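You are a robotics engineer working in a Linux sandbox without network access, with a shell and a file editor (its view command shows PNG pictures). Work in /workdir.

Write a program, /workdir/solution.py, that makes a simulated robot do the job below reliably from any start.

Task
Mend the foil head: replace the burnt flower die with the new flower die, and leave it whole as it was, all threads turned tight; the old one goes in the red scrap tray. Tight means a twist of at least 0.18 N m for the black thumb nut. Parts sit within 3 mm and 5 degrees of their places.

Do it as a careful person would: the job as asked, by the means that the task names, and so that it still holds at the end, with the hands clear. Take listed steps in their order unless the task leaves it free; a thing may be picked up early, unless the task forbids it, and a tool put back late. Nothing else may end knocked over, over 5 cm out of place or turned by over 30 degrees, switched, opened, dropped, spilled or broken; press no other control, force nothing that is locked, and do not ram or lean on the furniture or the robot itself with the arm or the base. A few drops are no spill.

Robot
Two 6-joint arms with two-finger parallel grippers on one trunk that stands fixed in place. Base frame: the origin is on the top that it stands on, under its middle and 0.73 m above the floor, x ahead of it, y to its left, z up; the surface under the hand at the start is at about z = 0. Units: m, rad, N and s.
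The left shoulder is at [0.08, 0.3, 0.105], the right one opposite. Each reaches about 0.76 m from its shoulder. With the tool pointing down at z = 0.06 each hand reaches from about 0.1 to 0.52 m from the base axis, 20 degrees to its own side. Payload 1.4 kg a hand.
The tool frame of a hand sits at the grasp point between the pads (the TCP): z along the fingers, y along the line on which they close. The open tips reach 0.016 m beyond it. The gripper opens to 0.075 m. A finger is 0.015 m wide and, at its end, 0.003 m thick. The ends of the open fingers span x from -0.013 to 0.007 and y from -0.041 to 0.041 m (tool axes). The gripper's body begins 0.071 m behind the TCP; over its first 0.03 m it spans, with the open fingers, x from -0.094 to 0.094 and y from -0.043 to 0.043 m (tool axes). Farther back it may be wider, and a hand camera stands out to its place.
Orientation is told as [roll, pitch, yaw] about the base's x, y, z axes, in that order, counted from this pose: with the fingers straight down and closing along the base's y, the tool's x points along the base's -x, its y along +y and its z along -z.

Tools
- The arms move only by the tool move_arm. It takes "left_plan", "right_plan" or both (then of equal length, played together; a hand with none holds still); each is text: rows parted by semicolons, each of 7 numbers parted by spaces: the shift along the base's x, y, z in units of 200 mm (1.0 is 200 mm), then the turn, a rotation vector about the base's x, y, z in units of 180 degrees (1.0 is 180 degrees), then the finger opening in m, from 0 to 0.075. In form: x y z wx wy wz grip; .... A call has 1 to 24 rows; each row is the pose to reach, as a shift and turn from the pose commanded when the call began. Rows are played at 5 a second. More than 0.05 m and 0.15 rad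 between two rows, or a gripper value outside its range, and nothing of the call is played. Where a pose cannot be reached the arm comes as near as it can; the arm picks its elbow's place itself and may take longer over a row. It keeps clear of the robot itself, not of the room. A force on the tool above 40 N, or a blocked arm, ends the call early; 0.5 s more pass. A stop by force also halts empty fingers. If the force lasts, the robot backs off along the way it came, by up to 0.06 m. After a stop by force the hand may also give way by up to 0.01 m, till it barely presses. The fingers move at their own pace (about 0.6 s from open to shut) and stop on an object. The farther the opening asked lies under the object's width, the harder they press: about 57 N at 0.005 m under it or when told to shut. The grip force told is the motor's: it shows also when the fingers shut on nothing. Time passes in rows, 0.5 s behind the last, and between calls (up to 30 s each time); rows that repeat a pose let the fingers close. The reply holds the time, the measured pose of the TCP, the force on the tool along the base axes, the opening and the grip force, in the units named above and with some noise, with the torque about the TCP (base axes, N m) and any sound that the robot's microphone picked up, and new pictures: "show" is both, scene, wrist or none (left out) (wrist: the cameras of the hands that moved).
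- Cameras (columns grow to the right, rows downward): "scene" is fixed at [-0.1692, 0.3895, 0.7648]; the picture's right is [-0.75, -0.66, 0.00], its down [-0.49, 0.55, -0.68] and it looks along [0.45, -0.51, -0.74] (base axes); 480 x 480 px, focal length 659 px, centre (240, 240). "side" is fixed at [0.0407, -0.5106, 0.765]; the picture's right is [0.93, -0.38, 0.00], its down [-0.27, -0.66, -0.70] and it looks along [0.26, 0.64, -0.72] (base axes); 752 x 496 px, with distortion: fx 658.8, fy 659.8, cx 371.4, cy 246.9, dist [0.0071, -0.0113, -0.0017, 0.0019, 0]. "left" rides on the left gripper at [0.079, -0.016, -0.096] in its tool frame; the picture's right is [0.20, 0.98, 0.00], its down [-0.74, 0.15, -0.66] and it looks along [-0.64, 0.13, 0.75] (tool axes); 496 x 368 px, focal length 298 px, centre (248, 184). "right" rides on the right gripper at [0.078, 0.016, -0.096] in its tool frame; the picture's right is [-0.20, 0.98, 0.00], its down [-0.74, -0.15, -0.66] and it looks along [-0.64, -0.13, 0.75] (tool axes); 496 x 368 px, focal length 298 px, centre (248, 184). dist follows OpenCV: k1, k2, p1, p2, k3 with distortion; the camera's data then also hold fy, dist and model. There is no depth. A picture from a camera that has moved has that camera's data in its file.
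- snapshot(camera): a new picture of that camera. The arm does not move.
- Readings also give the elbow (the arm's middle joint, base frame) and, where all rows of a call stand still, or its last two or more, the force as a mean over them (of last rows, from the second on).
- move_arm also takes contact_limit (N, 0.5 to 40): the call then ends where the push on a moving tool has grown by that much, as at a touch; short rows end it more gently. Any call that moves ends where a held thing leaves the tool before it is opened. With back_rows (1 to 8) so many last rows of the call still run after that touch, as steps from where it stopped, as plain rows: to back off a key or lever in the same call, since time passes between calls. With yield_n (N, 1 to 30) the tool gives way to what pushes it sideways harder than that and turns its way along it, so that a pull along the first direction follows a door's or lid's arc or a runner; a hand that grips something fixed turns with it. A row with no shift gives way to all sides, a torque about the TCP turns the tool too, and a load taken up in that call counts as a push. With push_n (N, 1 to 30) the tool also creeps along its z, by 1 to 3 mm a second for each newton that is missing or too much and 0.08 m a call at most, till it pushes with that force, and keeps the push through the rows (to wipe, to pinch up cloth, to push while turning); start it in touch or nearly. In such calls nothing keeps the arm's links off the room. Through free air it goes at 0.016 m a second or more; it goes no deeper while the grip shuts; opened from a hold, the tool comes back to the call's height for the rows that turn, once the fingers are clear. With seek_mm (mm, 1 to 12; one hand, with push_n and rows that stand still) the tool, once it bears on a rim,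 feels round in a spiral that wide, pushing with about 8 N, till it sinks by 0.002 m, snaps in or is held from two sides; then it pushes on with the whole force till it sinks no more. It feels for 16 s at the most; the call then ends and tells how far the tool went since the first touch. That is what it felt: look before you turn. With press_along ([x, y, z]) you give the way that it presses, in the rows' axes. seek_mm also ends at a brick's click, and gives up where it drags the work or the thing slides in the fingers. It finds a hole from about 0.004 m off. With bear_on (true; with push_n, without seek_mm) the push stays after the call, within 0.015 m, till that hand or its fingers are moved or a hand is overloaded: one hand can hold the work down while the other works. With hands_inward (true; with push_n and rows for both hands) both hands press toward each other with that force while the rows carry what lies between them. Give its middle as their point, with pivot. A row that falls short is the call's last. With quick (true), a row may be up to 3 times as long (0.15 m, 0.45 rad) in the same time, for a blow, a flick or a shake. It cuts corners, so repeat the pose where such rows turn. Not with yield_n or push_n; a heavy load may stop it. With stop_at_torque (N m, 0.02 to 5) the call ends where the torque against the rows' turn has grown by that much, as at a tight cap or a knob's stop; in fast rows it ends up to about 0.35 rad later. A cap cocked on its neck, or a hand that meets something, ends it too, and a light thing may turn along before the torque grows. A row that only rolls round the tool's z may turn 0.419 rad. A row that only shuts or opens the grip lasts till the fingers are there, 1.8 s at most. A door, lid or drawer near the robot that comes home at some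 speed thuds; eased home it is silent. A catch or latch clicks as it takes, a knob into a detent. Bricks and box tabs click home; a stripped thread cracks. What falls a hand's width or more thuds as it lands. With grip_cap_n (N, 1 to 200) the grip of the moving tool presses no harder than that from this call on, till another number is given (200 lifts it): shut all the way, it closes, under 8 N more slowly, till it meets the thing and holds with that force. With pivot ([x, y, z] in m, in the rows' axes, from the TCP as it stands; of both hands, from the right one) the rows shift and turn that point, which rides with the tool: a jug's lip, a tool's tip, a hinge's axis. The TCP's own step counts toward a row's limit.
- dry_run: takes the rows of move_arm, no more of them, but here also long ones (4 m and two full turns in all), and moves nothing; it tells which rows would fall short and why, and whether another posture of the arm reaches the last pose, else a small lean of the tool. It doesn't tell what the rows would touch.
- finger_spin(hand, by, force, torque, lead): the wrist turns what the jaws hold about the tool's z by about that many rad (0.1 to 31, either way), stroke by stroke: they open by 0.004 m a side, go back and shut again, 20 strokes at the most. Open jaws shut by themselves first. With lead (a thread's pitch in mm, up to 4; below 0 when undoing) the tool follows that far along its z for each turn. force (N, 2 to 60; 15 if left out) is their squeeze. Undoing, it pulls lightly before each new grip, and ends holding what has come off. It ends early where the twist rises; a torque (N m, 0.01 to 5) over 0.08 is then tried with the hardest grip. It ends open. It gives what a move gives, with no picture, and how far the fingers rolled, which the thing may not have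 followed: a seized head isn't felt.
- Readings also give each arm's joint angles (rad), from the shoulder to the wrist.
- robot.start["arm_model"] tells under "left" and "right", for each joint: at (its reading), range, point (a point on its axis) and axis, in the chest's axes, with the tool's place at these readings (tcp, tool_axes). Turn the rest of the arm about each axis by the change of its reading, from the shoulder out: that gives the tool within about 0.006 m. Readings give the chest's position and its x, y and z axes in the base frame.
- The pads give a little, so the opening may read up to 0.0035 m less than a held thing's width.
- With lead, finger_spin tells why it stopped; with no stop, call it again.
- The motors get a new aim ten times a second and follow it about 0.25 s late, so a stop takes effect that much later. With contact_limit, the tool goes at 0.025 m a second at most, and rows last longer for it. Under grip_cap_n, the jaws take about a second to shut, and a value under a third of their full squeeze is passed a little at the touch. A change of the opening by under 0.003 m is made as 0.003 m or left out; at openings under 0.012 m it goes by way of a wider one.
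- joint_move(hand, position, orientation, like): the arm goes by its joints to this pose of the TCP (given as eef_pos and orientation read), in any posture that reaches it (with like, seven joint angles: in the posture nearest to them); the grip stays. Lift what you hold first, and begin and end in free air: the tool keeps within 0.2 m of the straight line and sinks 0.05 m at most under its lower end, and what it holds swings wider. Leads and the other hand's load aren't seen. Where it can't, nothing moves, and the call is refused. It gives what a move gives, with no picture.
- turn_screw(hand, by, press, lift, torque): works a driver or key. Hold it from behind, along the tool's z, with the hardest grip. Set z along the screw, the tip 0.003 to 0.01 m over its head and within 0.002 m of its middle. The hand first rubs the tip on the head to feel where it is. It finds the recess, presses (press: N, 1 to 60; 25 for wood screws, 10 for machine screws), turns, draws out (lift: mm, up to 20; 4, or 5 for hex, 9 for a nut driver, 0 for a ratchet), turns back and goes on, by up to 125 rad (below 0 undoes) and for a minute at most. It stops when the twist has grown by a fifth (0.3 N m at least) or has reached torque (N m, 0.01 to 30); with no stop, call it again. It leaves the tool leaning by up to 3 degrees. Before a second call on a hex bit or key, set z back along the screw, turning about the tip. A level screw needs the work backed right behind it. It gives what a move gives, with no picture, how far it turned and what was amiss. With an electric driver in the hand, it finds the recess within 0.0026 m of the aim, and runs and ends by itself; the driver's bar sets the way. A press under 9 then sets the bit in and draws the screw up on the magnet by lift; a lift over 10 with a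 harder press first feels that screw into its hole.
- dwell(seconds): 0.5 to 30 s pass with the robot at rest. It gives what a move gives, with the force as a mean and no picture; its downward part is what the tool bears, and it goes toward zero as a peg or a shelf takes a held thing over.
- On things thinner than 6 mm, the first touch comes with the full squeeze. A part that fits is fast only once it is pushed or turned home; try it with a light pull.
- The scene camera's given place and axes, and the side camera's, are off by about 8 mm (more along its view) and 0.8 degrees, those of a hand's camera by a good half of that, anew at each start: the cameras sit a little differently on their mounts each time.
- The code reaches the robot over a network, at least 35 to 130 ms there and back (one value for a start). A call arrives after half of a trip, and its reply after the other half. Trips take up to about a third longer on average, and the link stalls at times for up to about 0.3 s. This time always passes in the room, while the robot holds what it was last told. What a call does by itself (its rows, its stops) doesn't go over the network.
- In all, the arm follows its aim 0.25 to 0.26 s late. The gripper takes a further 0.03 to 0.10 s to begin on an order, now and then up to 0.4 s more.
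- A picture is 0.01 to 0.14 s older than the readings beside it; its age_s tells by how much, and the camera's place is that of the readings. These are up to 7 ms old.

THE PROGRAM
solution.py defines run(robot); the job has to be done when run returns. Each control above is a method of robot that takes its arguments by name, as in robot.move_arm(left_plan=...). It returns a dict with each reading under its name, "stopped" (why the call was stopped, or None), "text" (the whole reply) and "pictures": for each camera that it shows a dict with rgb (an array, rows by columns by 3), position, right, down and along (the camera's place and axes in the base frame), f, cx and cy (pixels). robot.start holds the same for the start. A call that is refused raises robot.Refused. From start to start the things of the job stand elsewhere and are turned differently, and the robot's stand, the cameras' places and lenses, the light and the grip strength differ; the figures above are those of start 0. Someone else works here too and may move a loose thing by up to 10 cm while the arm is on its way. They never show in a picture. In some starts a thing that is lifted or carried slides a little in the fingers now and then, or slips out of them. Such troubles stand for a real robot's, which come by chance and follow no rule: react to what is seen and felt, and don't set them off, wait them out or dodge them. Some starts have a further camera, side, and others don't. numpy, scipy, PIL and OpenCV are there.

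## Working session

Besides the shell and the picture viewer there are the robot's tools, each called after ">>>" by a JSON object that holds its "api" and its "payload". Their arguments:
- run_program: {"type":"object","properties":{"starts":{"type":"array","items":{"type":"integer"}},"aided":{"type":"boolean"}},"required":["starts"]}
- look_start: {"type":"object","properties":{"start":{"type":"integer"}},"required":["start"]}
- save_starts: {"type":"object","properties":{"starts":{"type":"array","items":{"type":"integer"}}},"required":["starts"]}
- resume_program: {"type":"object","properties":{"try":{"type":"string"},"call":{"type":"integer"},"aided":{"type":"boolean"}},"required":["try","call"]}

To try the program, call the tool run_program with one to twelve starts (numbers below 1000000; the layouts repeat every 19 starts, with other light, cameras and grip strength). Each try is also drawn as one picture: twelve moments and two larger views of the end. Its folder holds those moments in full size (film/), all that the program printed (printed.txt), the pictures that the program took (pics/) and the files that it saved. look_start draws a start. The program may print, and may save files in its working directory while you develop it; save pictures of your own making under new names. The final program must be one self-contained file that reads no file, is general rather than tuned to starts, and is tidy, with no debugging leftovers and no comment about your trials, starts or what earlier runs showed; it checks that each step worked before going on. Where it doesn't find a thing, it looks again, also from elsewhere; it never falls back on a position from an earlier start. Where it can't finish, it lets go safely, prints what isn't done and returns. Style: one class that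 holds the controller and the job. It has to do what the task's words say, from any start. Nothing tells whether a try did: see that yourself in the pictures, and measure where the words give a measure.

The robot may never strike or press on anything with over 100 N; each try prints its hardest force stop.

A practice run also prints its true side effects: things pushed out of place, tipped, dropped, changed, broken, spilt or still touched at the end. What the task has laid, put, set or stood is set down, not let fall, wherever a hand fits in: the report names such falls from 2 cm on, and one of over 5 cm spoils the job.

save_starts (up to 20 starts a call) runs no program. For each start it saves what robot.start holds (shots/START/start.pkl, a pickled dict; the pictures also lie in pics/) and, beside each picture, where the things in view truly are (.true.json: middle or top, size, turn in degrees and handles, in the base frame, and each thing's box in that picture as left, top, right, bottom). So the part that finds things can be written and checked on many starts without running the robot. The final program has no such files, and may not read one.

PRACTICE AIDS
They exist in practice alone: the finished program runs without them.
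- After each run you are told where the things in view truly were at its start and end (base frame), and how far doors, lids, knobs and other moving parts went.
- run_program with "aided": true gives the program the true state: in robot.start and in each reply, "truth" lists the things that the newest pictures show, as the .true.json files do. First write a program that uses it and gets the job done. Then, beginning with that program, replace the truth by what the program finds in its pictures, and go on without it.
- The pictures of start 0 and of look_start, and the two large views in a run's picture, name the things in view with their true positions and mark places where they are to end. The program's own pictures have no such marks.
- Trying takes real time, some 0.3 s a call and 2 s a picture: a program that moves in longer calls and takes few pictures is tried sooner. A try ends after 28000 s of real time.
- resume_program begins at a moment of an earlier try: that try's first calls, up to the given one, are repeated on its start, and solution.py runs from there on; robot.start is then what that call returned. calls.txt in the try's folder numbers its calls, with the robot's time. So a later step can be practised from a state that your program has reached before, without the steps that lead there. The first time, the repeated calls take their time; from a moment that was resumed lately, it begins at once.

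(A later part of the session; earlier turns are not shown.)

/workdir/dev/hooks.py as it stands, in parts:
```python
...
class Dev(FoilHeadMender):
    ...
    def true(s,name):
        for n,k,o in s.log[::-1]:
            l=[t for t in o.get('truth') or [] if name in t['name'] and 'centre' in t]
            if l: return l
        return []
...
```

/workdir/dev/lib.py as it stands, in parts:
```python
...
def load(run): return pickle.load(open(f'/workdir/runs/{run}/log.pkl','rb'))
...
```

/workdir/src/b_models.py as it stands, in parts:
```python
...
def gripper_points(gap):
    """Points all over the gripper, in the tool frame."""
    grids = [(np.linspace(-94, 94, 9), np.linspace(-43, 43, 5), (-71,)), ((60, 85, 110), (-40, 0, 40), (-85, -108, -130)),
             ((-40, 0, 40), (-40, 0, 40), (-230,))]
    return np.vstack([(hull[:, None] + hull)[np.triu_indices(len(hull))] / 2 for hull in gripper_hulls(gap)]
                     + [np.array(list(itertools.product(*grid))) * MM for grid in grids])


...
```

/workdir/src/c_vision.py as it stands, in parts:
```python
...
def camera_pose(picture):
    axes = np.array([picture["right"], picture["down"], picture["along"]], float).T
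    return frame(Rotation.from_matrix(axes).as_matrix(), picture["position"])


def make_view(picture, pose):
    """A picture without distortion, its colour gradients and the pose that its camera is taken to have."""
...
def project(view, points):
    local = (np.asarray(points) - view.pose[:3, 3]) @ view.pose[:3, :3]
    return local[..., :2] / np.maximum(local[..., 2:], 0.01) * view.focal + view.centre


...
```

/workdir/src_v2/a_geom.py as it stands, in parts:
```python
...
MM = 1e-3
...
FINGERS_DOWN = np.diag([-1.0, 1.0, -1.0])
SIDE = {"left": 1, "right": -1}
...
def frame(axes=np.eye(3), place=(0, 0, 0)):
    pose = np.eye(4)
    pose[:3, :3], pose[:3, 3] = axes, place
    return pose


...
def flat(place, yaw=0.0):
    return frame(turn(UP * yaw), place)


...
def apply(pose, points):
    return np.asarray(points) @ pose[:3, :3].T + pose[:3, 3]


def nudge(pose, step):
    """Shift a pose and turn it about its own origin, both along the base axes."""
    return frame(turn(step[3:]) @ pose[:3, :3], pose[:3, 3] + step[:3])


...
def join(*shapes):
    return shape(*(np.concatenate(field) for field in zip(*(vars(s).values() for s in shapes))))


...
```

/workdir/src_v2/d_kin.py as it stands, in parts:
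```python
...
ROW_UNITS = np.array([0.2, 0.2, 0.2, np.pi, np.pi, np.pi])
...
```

View /tmp/m.png

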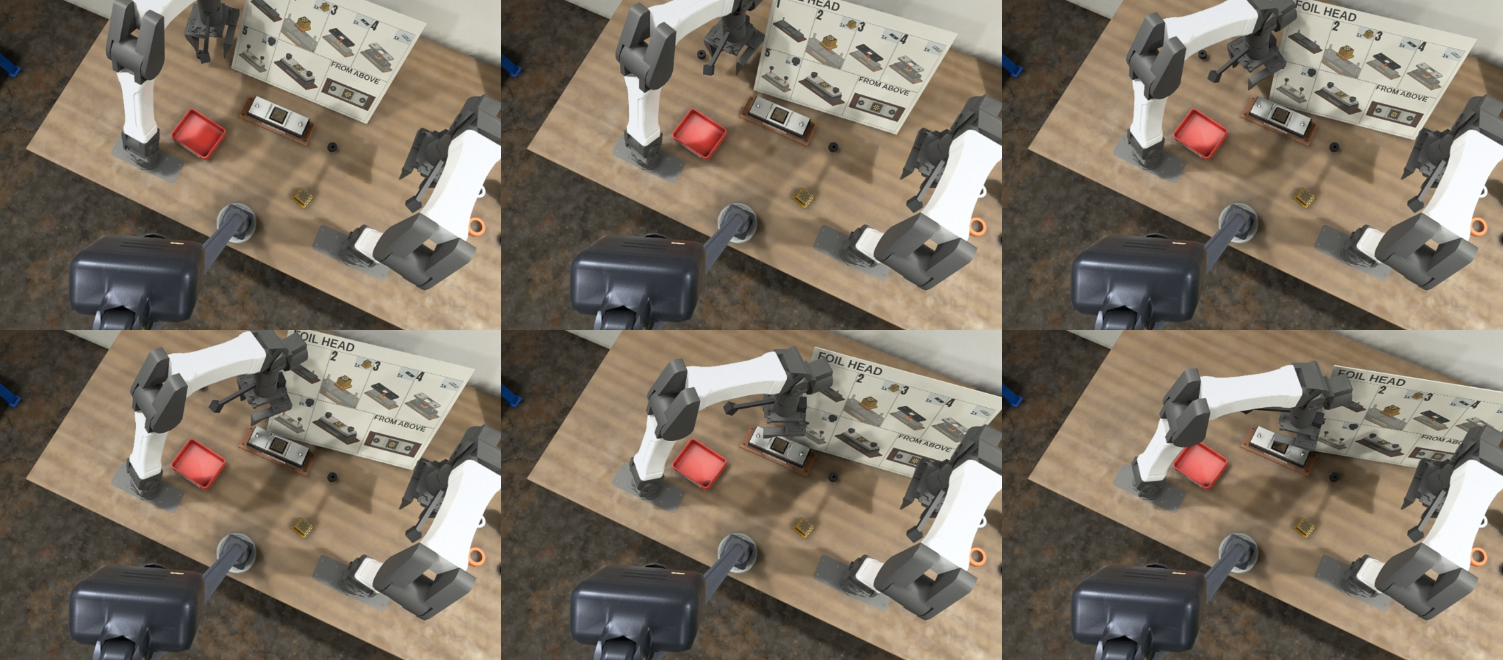

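```bash
cd /workdir; python3 - <<'EOF'
import glob,json
for s in range(19):
    for f in glob.glob(f'shots/{s}/pics/*.true.json'):
        j=json.load(open(f))
        l=[t for t in (j if isinstance(j,list) else j.get('things',[])) if 'leaflet' in t['name']]
        if l: print(s,{k:v for k,v in l[0].items() if k not in('box','name')});break
import pickle
st=pickle.load(open('shots/15/start.pkl','rb'));print(st['arm_model']['left'])
EOF
grep -n "leant" runs/*/notes.txt | awk -F: '{print $1}' | uniq -c
```

```text
0 {'centre': [0.531, 0.109, 0.133], 'size': [0.42, 0.193, 0.265], 'yaw': -82.0, 'tilt': 0, 'foot_top_z': [0.0, 0.265]}
1 {'centre': [0.559, -0.083, 0.133], 'size': [0.42, 0.193, 0.265], 'yaw': -91.0, 'tilt': 0, 'foot_top_z': [0.0, 0.265]}
2 {'centre': [0.545, -0.065, 0.133], 'size': [0.42, 0.193, 0.265], 'yaw': -91.0, 'tilt': 0, 'foot_top_z': [0.0, 0.265]}
3 {'centre': [0.554, -0.135, 0.133], 'size': [0.42, 0.193, 0.265], 'yaw': -95.0, 'tilt': 0, 'foot_top_z': [0.0, 0.265]}
4 {'centre': [0.534, 0.117, 0.133], 'size': [0.42, 0.193, 0.265], 'yaw': -95.0, 'tilt': 0, 'foot_top_z': [0.0, 0.265]}
5 {'centre': [0.543, -0.051, 0.133], 'size': [0.42, 0.193, 0.265], 'yaw': -100.0, 'tilt': 0, 'foot_top_z': [0.0, 0.265]}
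6 {'centre': [0.545, -0.084, 0.133], 'size': [0.42, 0.193, 0.265], 'yaw': -73.0, 'tilt': 0, 'foot_top_z': [0.0, 0.265]}
7 {'centre': [0.555, -0.026, 0.133], 'size': [0.42, 0.193, 0.265], 'yaw': -88.0, 'tilt': 0, 'foot_top_z': [0.0, 0.265]}
8 {'centre': [0.515, 0.001, 0.133], 'size': [0.42, 0.193, 0.265], 'yaw': -85.0, 'tilt': 0, 'foot_top_z': [0.0, 0.265]}
9 {'centre': [0.552, -0.047, 0.133], 'size': [0.42, 0.193, 0.265], 'yaw': -83.0, 'tilt': 0, 'foot_top_z': [0.0, 0.265]}
10 {'centre': [0.562, 0.152, 0.133], 'size': [0.42, 0.193, 0.265], 'yaw': -92.0, 'tilt': 0, 'foot_top_z': [0.0, 0.265]}
11 {'centre': [0.535, 0.132, 0.133], 'size': [0.42, 0.193, 0.265], 'yaw': -88.0, 'tilt': 0, 'foot_top_z': [0.0, 0.265]}
12 {'centre': [0.561, -0.05, 0.133], 'size': [0.42, 0.193, 0.265], 'yaw': -89.0, 'tilt': 0, 'foot_top_z': [0.0, 0.265]}
13 {'centre': [0.485, 0.066, 0.133], 'size': [0.42, 0.193, 0.265], 'yaw': -90.0, 'tilt': 0, 'foot_top_z': [0.0, 0.265]}
14 {'centre': [0.564, -0.03, 0.133], 'size': [0.42, 0.193, 0.265], 'yaw': -91.0, 'tilt': 0, 'foot_top_z': [0.0, 0.265]}
15 {'centre': [0.5, -0.001, 0.133], 'size': [0.42, 0.193, 0.265], 'yaw': -90.0, 'tilt': 0, 'foot_top_z': [0.0, 0.265]}
16 {'centre': [0.51, 0.099, 0.133], 'size': [0.42, 0.193, 0.265], 'yaw': -101.0, 'tilt': 0, 'foot_top_z': [0.0, 0.265]}
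17 {'centre': [0.489, -0.03, 0.133], 'size': [0.42, 0.193, 0.265], 'yaw': -105.0, 'tilt': 0, 'foot_top_z': [0.0, 0.265]}
18 {'centre': [0.504, -0.093, 0.133], 'size': [0.42, 0.193, 0.265], 'yaw': -98.0, 'tilt': 0, 'foot_top_z': [0.0, 0.265]}
{'at': [0.0089, 0.43703, 0.0, 1.33884, 1.37375, 1.55422, 0.01606], 'range': [[-2.58309, 3.01942], [-1.53589, 2.05949], [0.0, 0.0], [0.03491, 3.05433], [-1.53589, 1.53589], [0.03491, 3.10669], [-2.05949, 2.05949]], 'point': [[0.06, 0.3, -0.0409], [0.08, 0.2998, 0.0], [0.08, 0.2998, 0.0], [0.1917, 0.2988, 0.2392], [0.4438, 0.2966, 0.248], [0.4827, 0.2963, 0.1737], [0.4429, 0.296, 0.1387]], 'axis': [[0.0, 0.0, -1.0], [0.0089, 1.0, 0.0], [0.0, 0.0, 0.0], [0.0089, 1.0, 0.0], [0.0089, 1.0, 0.0], [0.9999, -0.0089, -0.0081], [0.0082, 0.0165, 0.9998]], 'slides': [False, False, False, False, False, False, False], 'tcp': [0.3979, 0.2935, 0.0081], 'tool_axes': [[-0.9999, -0.0072, 0.0084], [-0.0073, 0.9998, -0.0165], [-0.0082, -0.0165, -0.9998]]}
      3 runs/029_start60/notes.txt
      4 runs/029_start62/notes.txt
      3 runs/030_start63/notes.txt
      4 runs/034_start71/notes.txt
     11 runs/038_start91/notes.txt
```

View /workdir/runs/039_start91/s1side.png

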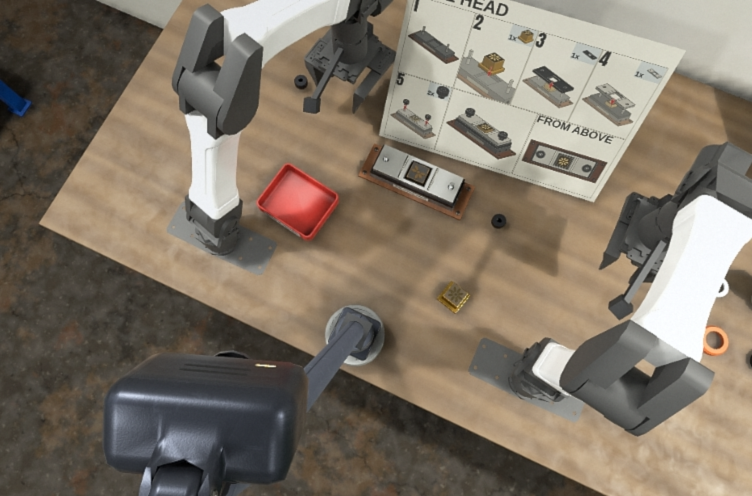

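View /workdir/runs/038_start91/film/02_53s.png

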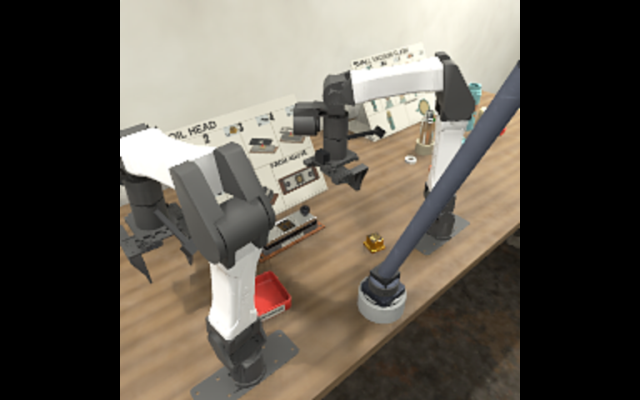

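```bash
cd /workdir; ls runs/039_start91/pics | head -30; python3 - <<'EOF'
import pickle,numpy as np,re,json,glob,cv2
exec(''.join(open(f'src/{n}').read() for n in ['a_geom.py','b_models.py','c_vision.py','d_kin.py']))
from PIL import Image
out=[]
fs=sorted(glob.glob('runs/039_start91/pics/*_s*.png'))
print(fs)
tcp=[[0.3883, 0.2596, 0.082],[0.369, 0.2086, 0.0822],[0.353, 0.1564, 0.086],[0.3451, 0.1309, 0.0942],[0.3317, 0.0776, 0.0943],[0.3308, 0.0376, 0.1019]]
log=pickle.load(open('runs/038_start91/log.pkl','rb'))
r=log[232][2];T0=frame(Rotation.from_euler('xyz',r['left_orientation']).as_matrix()@FINGERS_DOWN,r['left_eef_pos'])
rows=[np.array(x.split(),float) for x in log[233][1]['left_plan'].split(';')]
for i,cam in ((3,'side'),(5,'side'),(5,'scene'),(3,'scene')):
    f=[f for f in fs if f.endswith(cam+'.png')][-6:][i]
    p=json.load(open(f[:-4]+'.json'));p['rgb']=np.array(Image.open(f).convert('RGB'))
    v=make_view(p,camera_pose(p))
    T=nudge(T0,rows[4*i+3][:6]*ROW_UNITS);T[:3,3]=tcp[i]
    w=apply(T,(-.045,0,-.166));b=np.arctan2(w[1]-.3,w[0]-.06)
    im=cv2.resize((255*(v.rgb/255)**.6).astype(np.uint8),None,fx=4,fy=4,interpolation=cv2.INTER_CUBIC)
    for d,col in ((0,(0,255,0)),(.05,(0,255,255)),(.1,(255,0,0))):
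        a=np.linspace(0,6.28,24);P=apply(flat(w,b),np.c_[a*0+d,.03*np.cos(a),.03*np.sin(a)])
        for u in project(v,P)*4: cv2.circle(im,(int(u[0]),int(u[1])),2,col,-1)
    for u in project(v,apply(T,gripper_points(.075)))*4: cv2.circle(im,(int(u[0]),int(u[1])),1,(255,0,255),-1)
    c=(project(v,w)*4).astype(int);im=np.pad(im,((400,400),(400,400),(0,0)))
    out.append(im[c[1]+200:c[1]+700,c[0]+100:c[0]+700])
cv2.imwrite('/tmp/m.png',np.vstack([np.hstack(out[:2]),np.hstack(out[2:])])[...,::-1])
EOF
```

```text
274_scene.json
274_scene.png
275_side.json
275_side.png
277_scene.json
277_scene.png
278_side.json
278_side.png
280_scene.json
280_scene.png
281_side.json
281_side.png
283_scene.json
283_scene.png
284_side.json
284_side.png
286_scene.json
286_scene.png
287_side.json
287_side.png
289_scene.json
289_scene.png
290_side.json
290_side.png
['runs/039_start91/pics/274_scene.png', 'runs/039_start91/pics/275_side.png', 'runs/039_start91/pics/277_scene.png', 'runs/039_start91/pics/278_side.png', 'runs/039_start91/pics/280_scene.png', 'runs/039_start91/pics/281_side.png', 'runs/039_start91/pics/283_scene.png', 'runs/039_start91/pics/284_side.png', 'runs/039_start91/pics/286_scene.png', 'runs/039_start91/pics/287_side.png', 'runs/039_start91/pics/289_scene.png', 'runs/039_start91/pics/290_side.png']
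```

View /tmp/m.png

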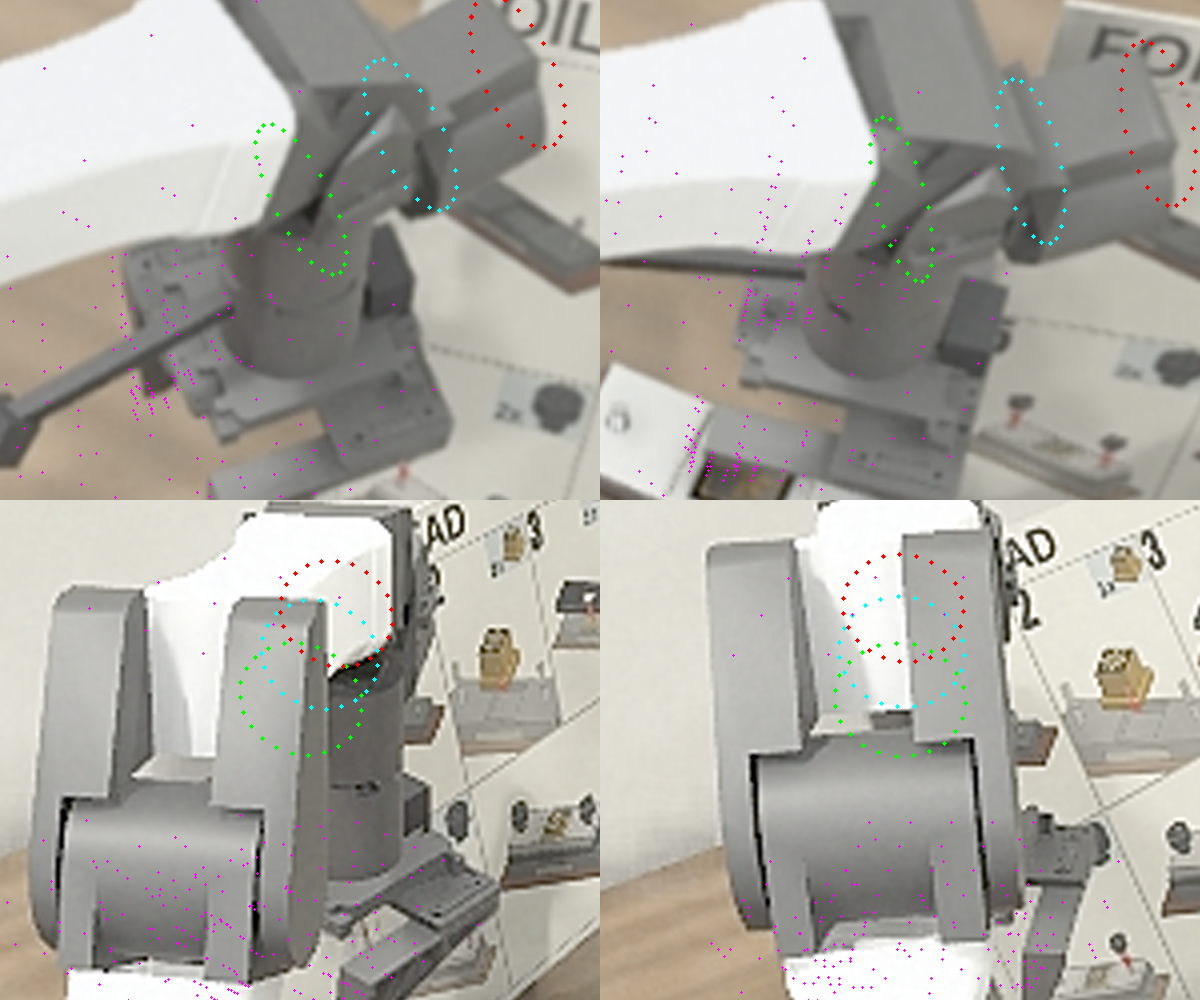

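```bash
cd /workdir; cat > dev/leaf.py <<'EOF'
import pickle,numpy as np,re,json,glob,cv2,sys
exec(''.join(open(f'/workdir/src/{n}').read() for n in ['a_geom.py','b_models.py','c_vision.py','d_kin.py']))
def leaflet(s):
    for f in glob.glob(f'/workdir/shots/{s%19}/pics/*.true.json'):
        j=json.load(open(f))
        l=[t for t in (j if isinstance(j,list) else j.get('things',[])) if 'head leaflet' in t['name']]
        if l: return flat((*l[0]['centre'][:2],0),np.radians(l[0]['yaw']+90))
MOT=np.array(list(itertools.product((0,50,103),(-32,0,32),(-32,32))))*MM
def dist(L,P,slope=.5):
    p=apply(inv(L),P);z=np.clip(p[:,2],0,.265)
    dx=(-.0965+slope*z-p[:,0])*.9;dy=abs(p[:,1])-.21;dz=p[:,2]-.265
    d=np.c_[dx,dy,dz];return np.where(d.max(1)>0,norm(np.maximum(d,0),axis=1),d.max(1))
if __name__=='__main__':
  for run in sorted(sum((glob.glob('/workdir/runs/'+a) for a in sys.argv[1:]),[])):
    log=pickle.load(open(run+'/log.pkl','rb'));L=leaflet(int(run.split('start')[-1]));r=log[0][2];ev=[]
    for n,(c,k,o) in enumerate(log):
        if c=='move_arm':
            h='left' if 'left_plan' in k else 'right'
            T0=frame(Rotation.from_euler('xyz',r[h+'_orientation']).as_matrix()@FINGERS_DOWN,r[h+'_eef_pos'])
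            best=(9,)
            for row in k[h+'_plan'].split(';')[::2]:
                row=np.array(row.split(),float);T=nudge(T0,row[:6]*ROW_UNITS);T[0,3]-=.006
                w=apply(T,(-.045,0,-.166));b=np.arctan2(w[1]-.3*SIDE[h],w[0]-.06)
                best=min(best,(dist(L,apply(flat(w,b),MOT)).min(),n,'motor',h,tuple((T[:3,3]*1e3).round().astype(int).tolist())),(dist(L,apply(T,gripper_points(o[h+'_finger_gap']))).min(),n,'hand',h,tuple((T[:3,3]*1e3).round().astype(int).tolist())))
            if n>6: ev.append(best)
        if 'left_eef_pos' in o: r=o
    print(run.split('/')[-1],[('%.0f'%(e[0]*1e3),*e[1:]) for e in sorted(ev)[:2]])
EOF
python3 - <<'EOF'
exec(open('/workdir/dev/leaf.py').read().split("if __name__")[0])
st=pickle.load(open('/workdir/shots/15/start.pkl','rb'));out=[]
for c in ('scene','side'):
    if c in st['pictures']:
        p=st['pictures'][c];v=make_view(p,camera_pose(p));im=v.rgb.copy();L=leaflet(15)
        for sl,col in ((.3,(255,0,0)),(.4,(0,255,0)),(.5,(0,0,255))):
            q=project(v,apply(L,np.array([(-.0965,-.21,0),(-.0965,.21,0),(-.0965+sl*.265,.21,.265),(-.0965+sl*.265,-.21,.265)])))
            cv2.polylines(im,[q.round().astype(np.int32)],True,col,1)
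        out.append(im[:480])
cv2.imwrite('/tmp/m.png',np.hstack(out)[...,::-1])
EOF
python3 dev/leaf.py '038*' '036*'
```

```text
036_start75 [('7', 314, 'hand', 'right', (324, -118, 30)), ('8', 316, 'hand', 'right', (324, -118, 27))]
036_start76 [('-5', 211, 'hand', 'left', (352, 179, 16)), ('-5', 489, 'hand', 'left', (356, 180, 26))]
036_start77 [('16', 424, 'hand', 'right', (371, -199, 16)), ('17', 297, 'hand', 'right', (373, -199, 14))]
036_start78 [('69', 267, 'hand', 'right', (314, -296, 12)), ('70', 263, 'motor', 'right', (311, -207, 45))]
036_start79 [('15', 337, 'motor', 'right', (358, -233, 28)), ('16', 335, 'motor', 'right', (358, -234, 33))]
036_start80 [('10', 352, 'motor', 'left', (315, 227, 71)), ('18', 378, 'motor', 'left', (347, 367, 33))]
036_start81 [('31', 394, 'hand', 'left', (377, 178, 19)), ('33', 392, 'hand', 'left', (377, 178, 25))]
036_start82 [('26', 346, 'motor', 'right', (370, -241, 18)), ('27', 348, 'motor', 'right', (370, -240, 16))]
036_start83 [('10', 307, 'motor', 'right', (390, -197, 24)), ('10', 305, 'motor', 'right', (390, -196, 29))]
036_start84 [('9', 200, 'motor', 'right', (341, -3, 19)), ('10', 201, 'motor', 'right', (342, -1, 19))]
036_start85 [('15', 313, 'motor', 'right', (378, -136, 30)), ('15', 315, 'motor', 'right', (377, -135, 27))]
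036_start86 [('38', 125, 'motor', 'right', (343, -93, 21)), ('39', 411, 'motor', 'right', (345, -95, 29))]
038_start103 [('6', 388, 'motor', 'right', (344, -144, 22)), ('6', 391, 'motor', 'right', (346, -137, 23))]
038_start122 [('7', 218, 'motor', 'right', (339, -63, 18)), ('11', 215, 'motor', 'right', (339, -63, 30))]
038_start80 [('39', 238, 'hand', 'left', (320, 24, 24)), ('41', 240, 'hand', 'left', (320, 24, 28))]
038_start84 [('8', 389, 'motor', 'right', (344, -137, 23)), ('8', 391, 'motor', 'right', (344, -139, 21))]
038_start91 [('-14', 222, 'hand', 'left', (365, 229, 40)), ('-4', 233, 'motor', 'left', (369, 223, 83))]
038_start93 [('-40', 273, 'hand', 'right', (342, -249, 32)), ('-30', 356, 'hand', 'right', (332, -241, 39))]
038_start97 [('-5', 404, 'hand', 'right', (404, -332, 31)), ('5', 243, 'hand', 'right', (393, -332, 37))]
038_start99 [('42', 378, 'hand', 'left', (319, 32, 18)), ('42', 376, 'hand', 'left', (318, 32, 20))]
```

View /tmp/m.png

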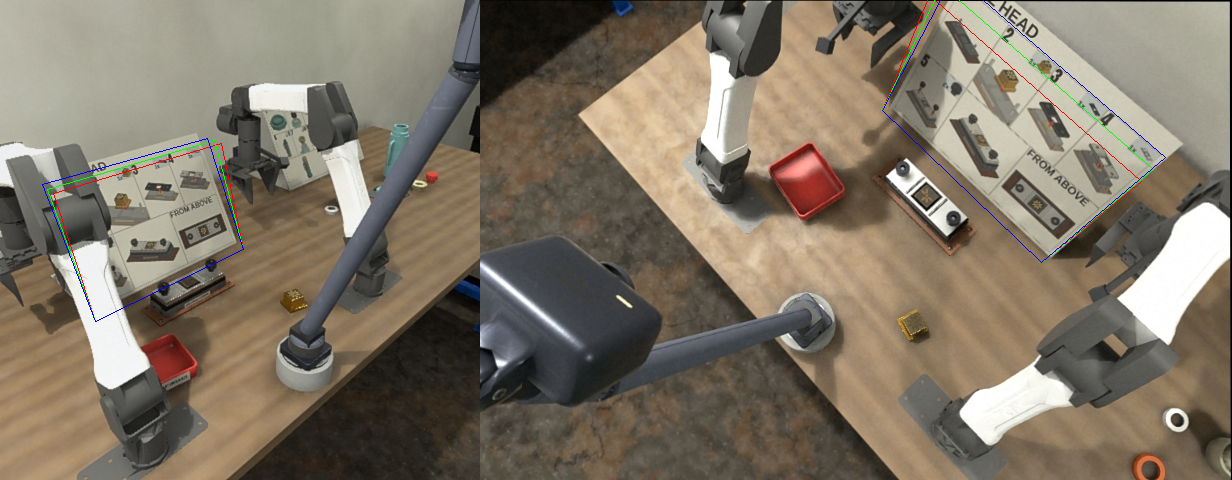

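```bash
cd /workdir; python3 - <<'EOF'
exec(open('/workdir/dev/leaf.py').read().split("if __name__")[0])
from PIL import Image
out=[]
log=pickle.load(open('runs/038_start91/log.pkl','rb'))
ps=[log[0][2]['pictures']['side']]
for f in ['275_side','278_side','281_side']:
    f='runs/039_start91/pics/'+f;p=json.load(open(f+'.json'));p['rgb']=np.array(Image.open(f+'.png').convert('RGB'));ps.append(p)
for p in ps:
    v=make_view(p,camera_pose(p));im=v.rgb.copy();L=leaflet(15)
    for sl,col in ((.7,(255,0,0)),):
        q=project(v,apply(L,np.array([(-.0965,-.21,0),(-.0965,.21,0),(-.0965+sl*.265,.21,.265),(-.0965+sl*.265,-.21,.265)])))
        cv2.polylines(im,[q.round().astype(np.int32)],True,col,1)
    out.append(cv2.resize(im[:260,230:730],None,fx=1.5,fy=1.5))
cv2.imwrite('/tmp/m.png',np.vstack([np.hstack(out[:2]),np.hstack(out[2:])])[...,::-1])
EOF
```

```text
(no output)
```

View /tmp/m.png

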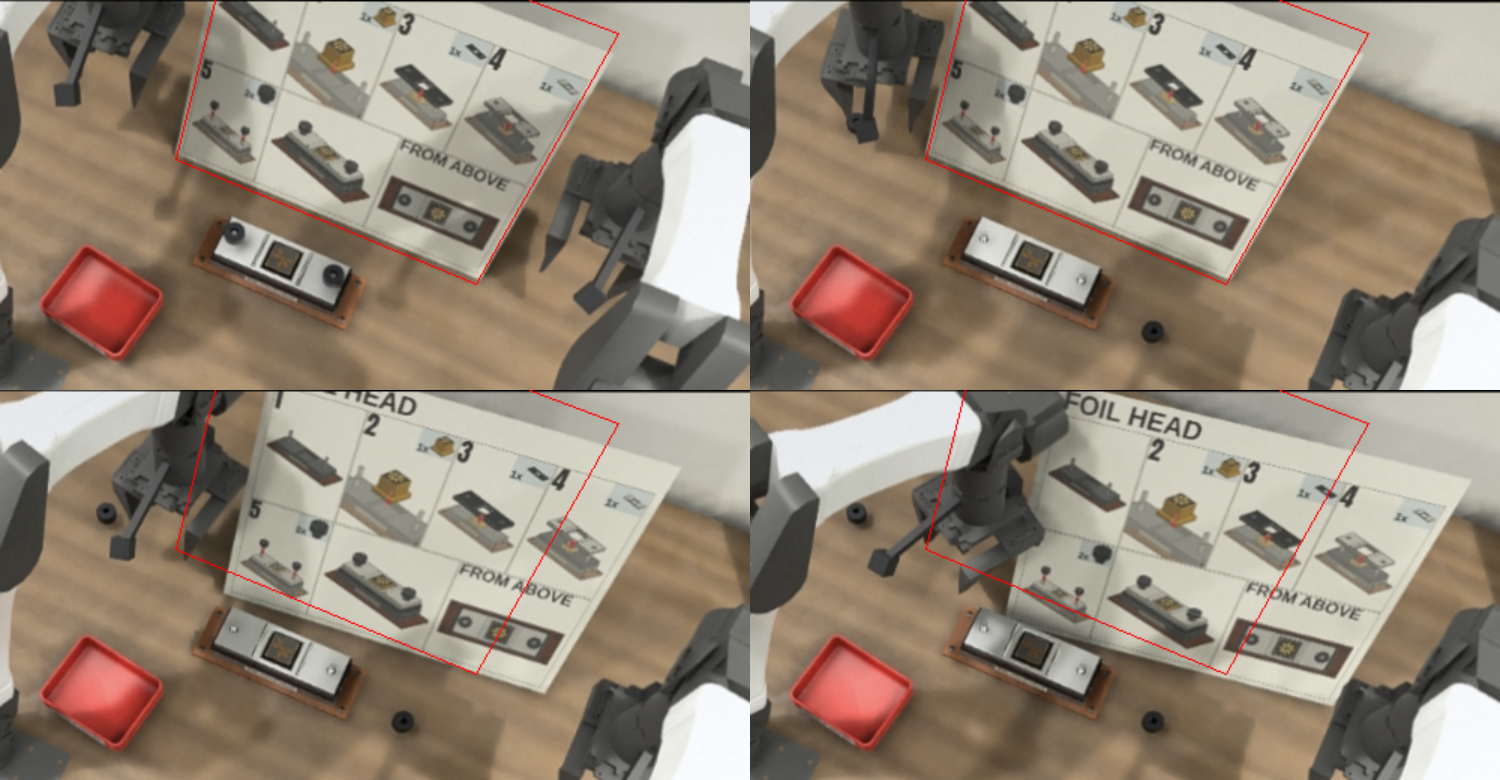

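```bash
cd /workdir; sed -i 's/slope=.5)/slope=.65)/; s/p\[:,0\])\*.9/p[:,0])*.84/' dev/leaf.py; python3 dev/leaf.py '038*' '036*'; grep -E "spots|TROUBLE|examined" runs/038_start{93,97}/notes.txt | cut -c1-250; grep -E "^(26[0-9]|27[0-9]|35[0-9]) travel" runs/038_start93/notes.txt | cut -c1-100;  grep -E "^(39[5-9]|40[0-9]) travel" runs/038_start97/notes.txt | cut -c1-100
```

```text
036_start75 [('18', 314, 'hand', 'right', (324, -118, 30)), ('18', 316, 'hand', 'right', (323, -118, 26))]
036_start76 [('5', 211, 'hand', 'left', (352, 179, 16)), ('6', 489, 'hand', 'left', (356, 180, 26))]
036_start77 [('26', 424, 'hand', 'right', (371, -199, 16)), ('26', 297, 'hand', 'right', (373, -199, 14))]
036_start78 [('73', 267, 'hand', 'right', (314, -296, 12)), ('75', 364, 'hand', 'right', (317, -297, 17))]
036_start79 [('34', 337, 'motor', 'right', (358, -233, 26)), ('36', 335, 'motor', 'right', (358, -234, 33))]
036_start80 [('31', 352, 'motor', 'left', (315, 227, 71)), ('35', 378, 'motor', 'left', (347, 367, 33))]
036_start81 [('39', 394, 'hand', 'left', (377, 178, 19)), ('41', 392, 'hand', 'left', (377, 178, 25))]
036_start82 [('43', 346, 'motor', 'right', (370, -241, 18)), ('43', 348, 'motor', 'right', (370, -241, 14))]
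036_start83 [('21', 307, 'hand', 'right', (390, -197, 24)), ('22', 308, 'hand', 'right', (390, -198, 26))]
036_start84 [('20', 200, 'hand', 'right', (341, -3, 19)), ('20', 201, 'hand', 'right', (342, -1, 19))]
036_start85 [('34', 315, 'motor', 'right', (377, -135, 27)), ('35', 313, 'motor', 'right', (378, -136, 30))]
036_start86 [('55', 125, 'motor', 'right', (343, -93, 21)), ('56', 411, 'motor', 'right', (345, -95, 29))]
038_start103 [('25', 388, 'motor', 'right', (344, -144, 22)), ('25', 391, 'motor', 'right', (346, -137, 23))]
038_start122 [('21', 516, 'hand', 'right', (341, -61, 21)), ('22', 517, 'hand', 'right', (341, -62, 24))]
038_start80 [('45', 238, 'hand', 'left', (320, 24, 24)), ('46', 240, 'hand', 'left', (320, 24, 28))]
038_start84 [('27', 391, 'motor', 'right', (344, -139, 21)), ('27', 389, 'motor', 'right', (344, -137, 23))]
038_start91 [('-7', 222, 'hand', 'left', (365, 229, 40)), ('13', 233, 'hand', 'left', (386, 275, 83))]
038_start93 [('-26', 273, 'hand', 'right', (342, -249, 32)), ('-25', 356, 'hand', 'right', (342, -266, 39))]
038_start97 [('6', 404, 'hand', 'right', (404, -332, 31)), ('16', 398, 'motor', 'right', (419, -364, 18))]
038_start99 [('48', 378, 'hand', 'left', (319, 32, 18)), ('48', 376, 'hand', 'left', (318, 32, 20))]
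runs/038_start93/notes.txt:31 spots [('die frame', [150.0, -40.0], 88), ('foil guide', [280.0, -280.0], 88), ('first thumb nut', [150.0, 100.0], 88), ('second thumb nut', [370.0, 280.0], 88)]
runs/038_start93/notes.txt:124 TROUBLE the first thumb nut slipped out of the fingers
runs/038_start93/notes.txt:134 examined first thumb nut 123 28 1.03 3 [189.0 14.6 1.2] 2.17
runs/038_start97/notes.txt:33 spots [('burnt die', [220.0, -60.0], 86), ('die frame', [310.0, -300.0], 86), ('foil guide', [410.0, -380.0], 86), ('first thumb nut', [140.0, -80.0], 86), ('second thumb nut', [390.0, -160.0], 86)]
262 travel right [256.2 -40.2 105.0] top 105 miss [0.5 -0.8 -2.3 -0.8 0.3 0.2]
264 travel right [256.2 -40.2 90.0] top 107 miss [2.0 1.7 -4.2 0.1 -0.1 0.0]
274 travel right [369.7 -340.7 32.2] top 94.9 miss [2.4 -0.9 -2.1 -1.1 -0.8 -0.3]
276 travel right [369.9 -339.8 31.7] top 34.3 miss [3.1 -1.3 -2.4 -0.8 -0.9 0.2]
357 travel right [256.1 -39.3 91.1] top 93.6 miss [-0.3 -0.3 -2.3 -0.3 -0.4 0.1]
395 travel right [410.3 -375.8 41.0] top 44.6 miss [1.4 -0.7 -1.7 0.1 -0.1 -0.1]
405 travel right [311.6 -80.3 90.9] top 93.4 miss [0.6 -0.4 -2.5 -0.4 -0.5 0.1]
```

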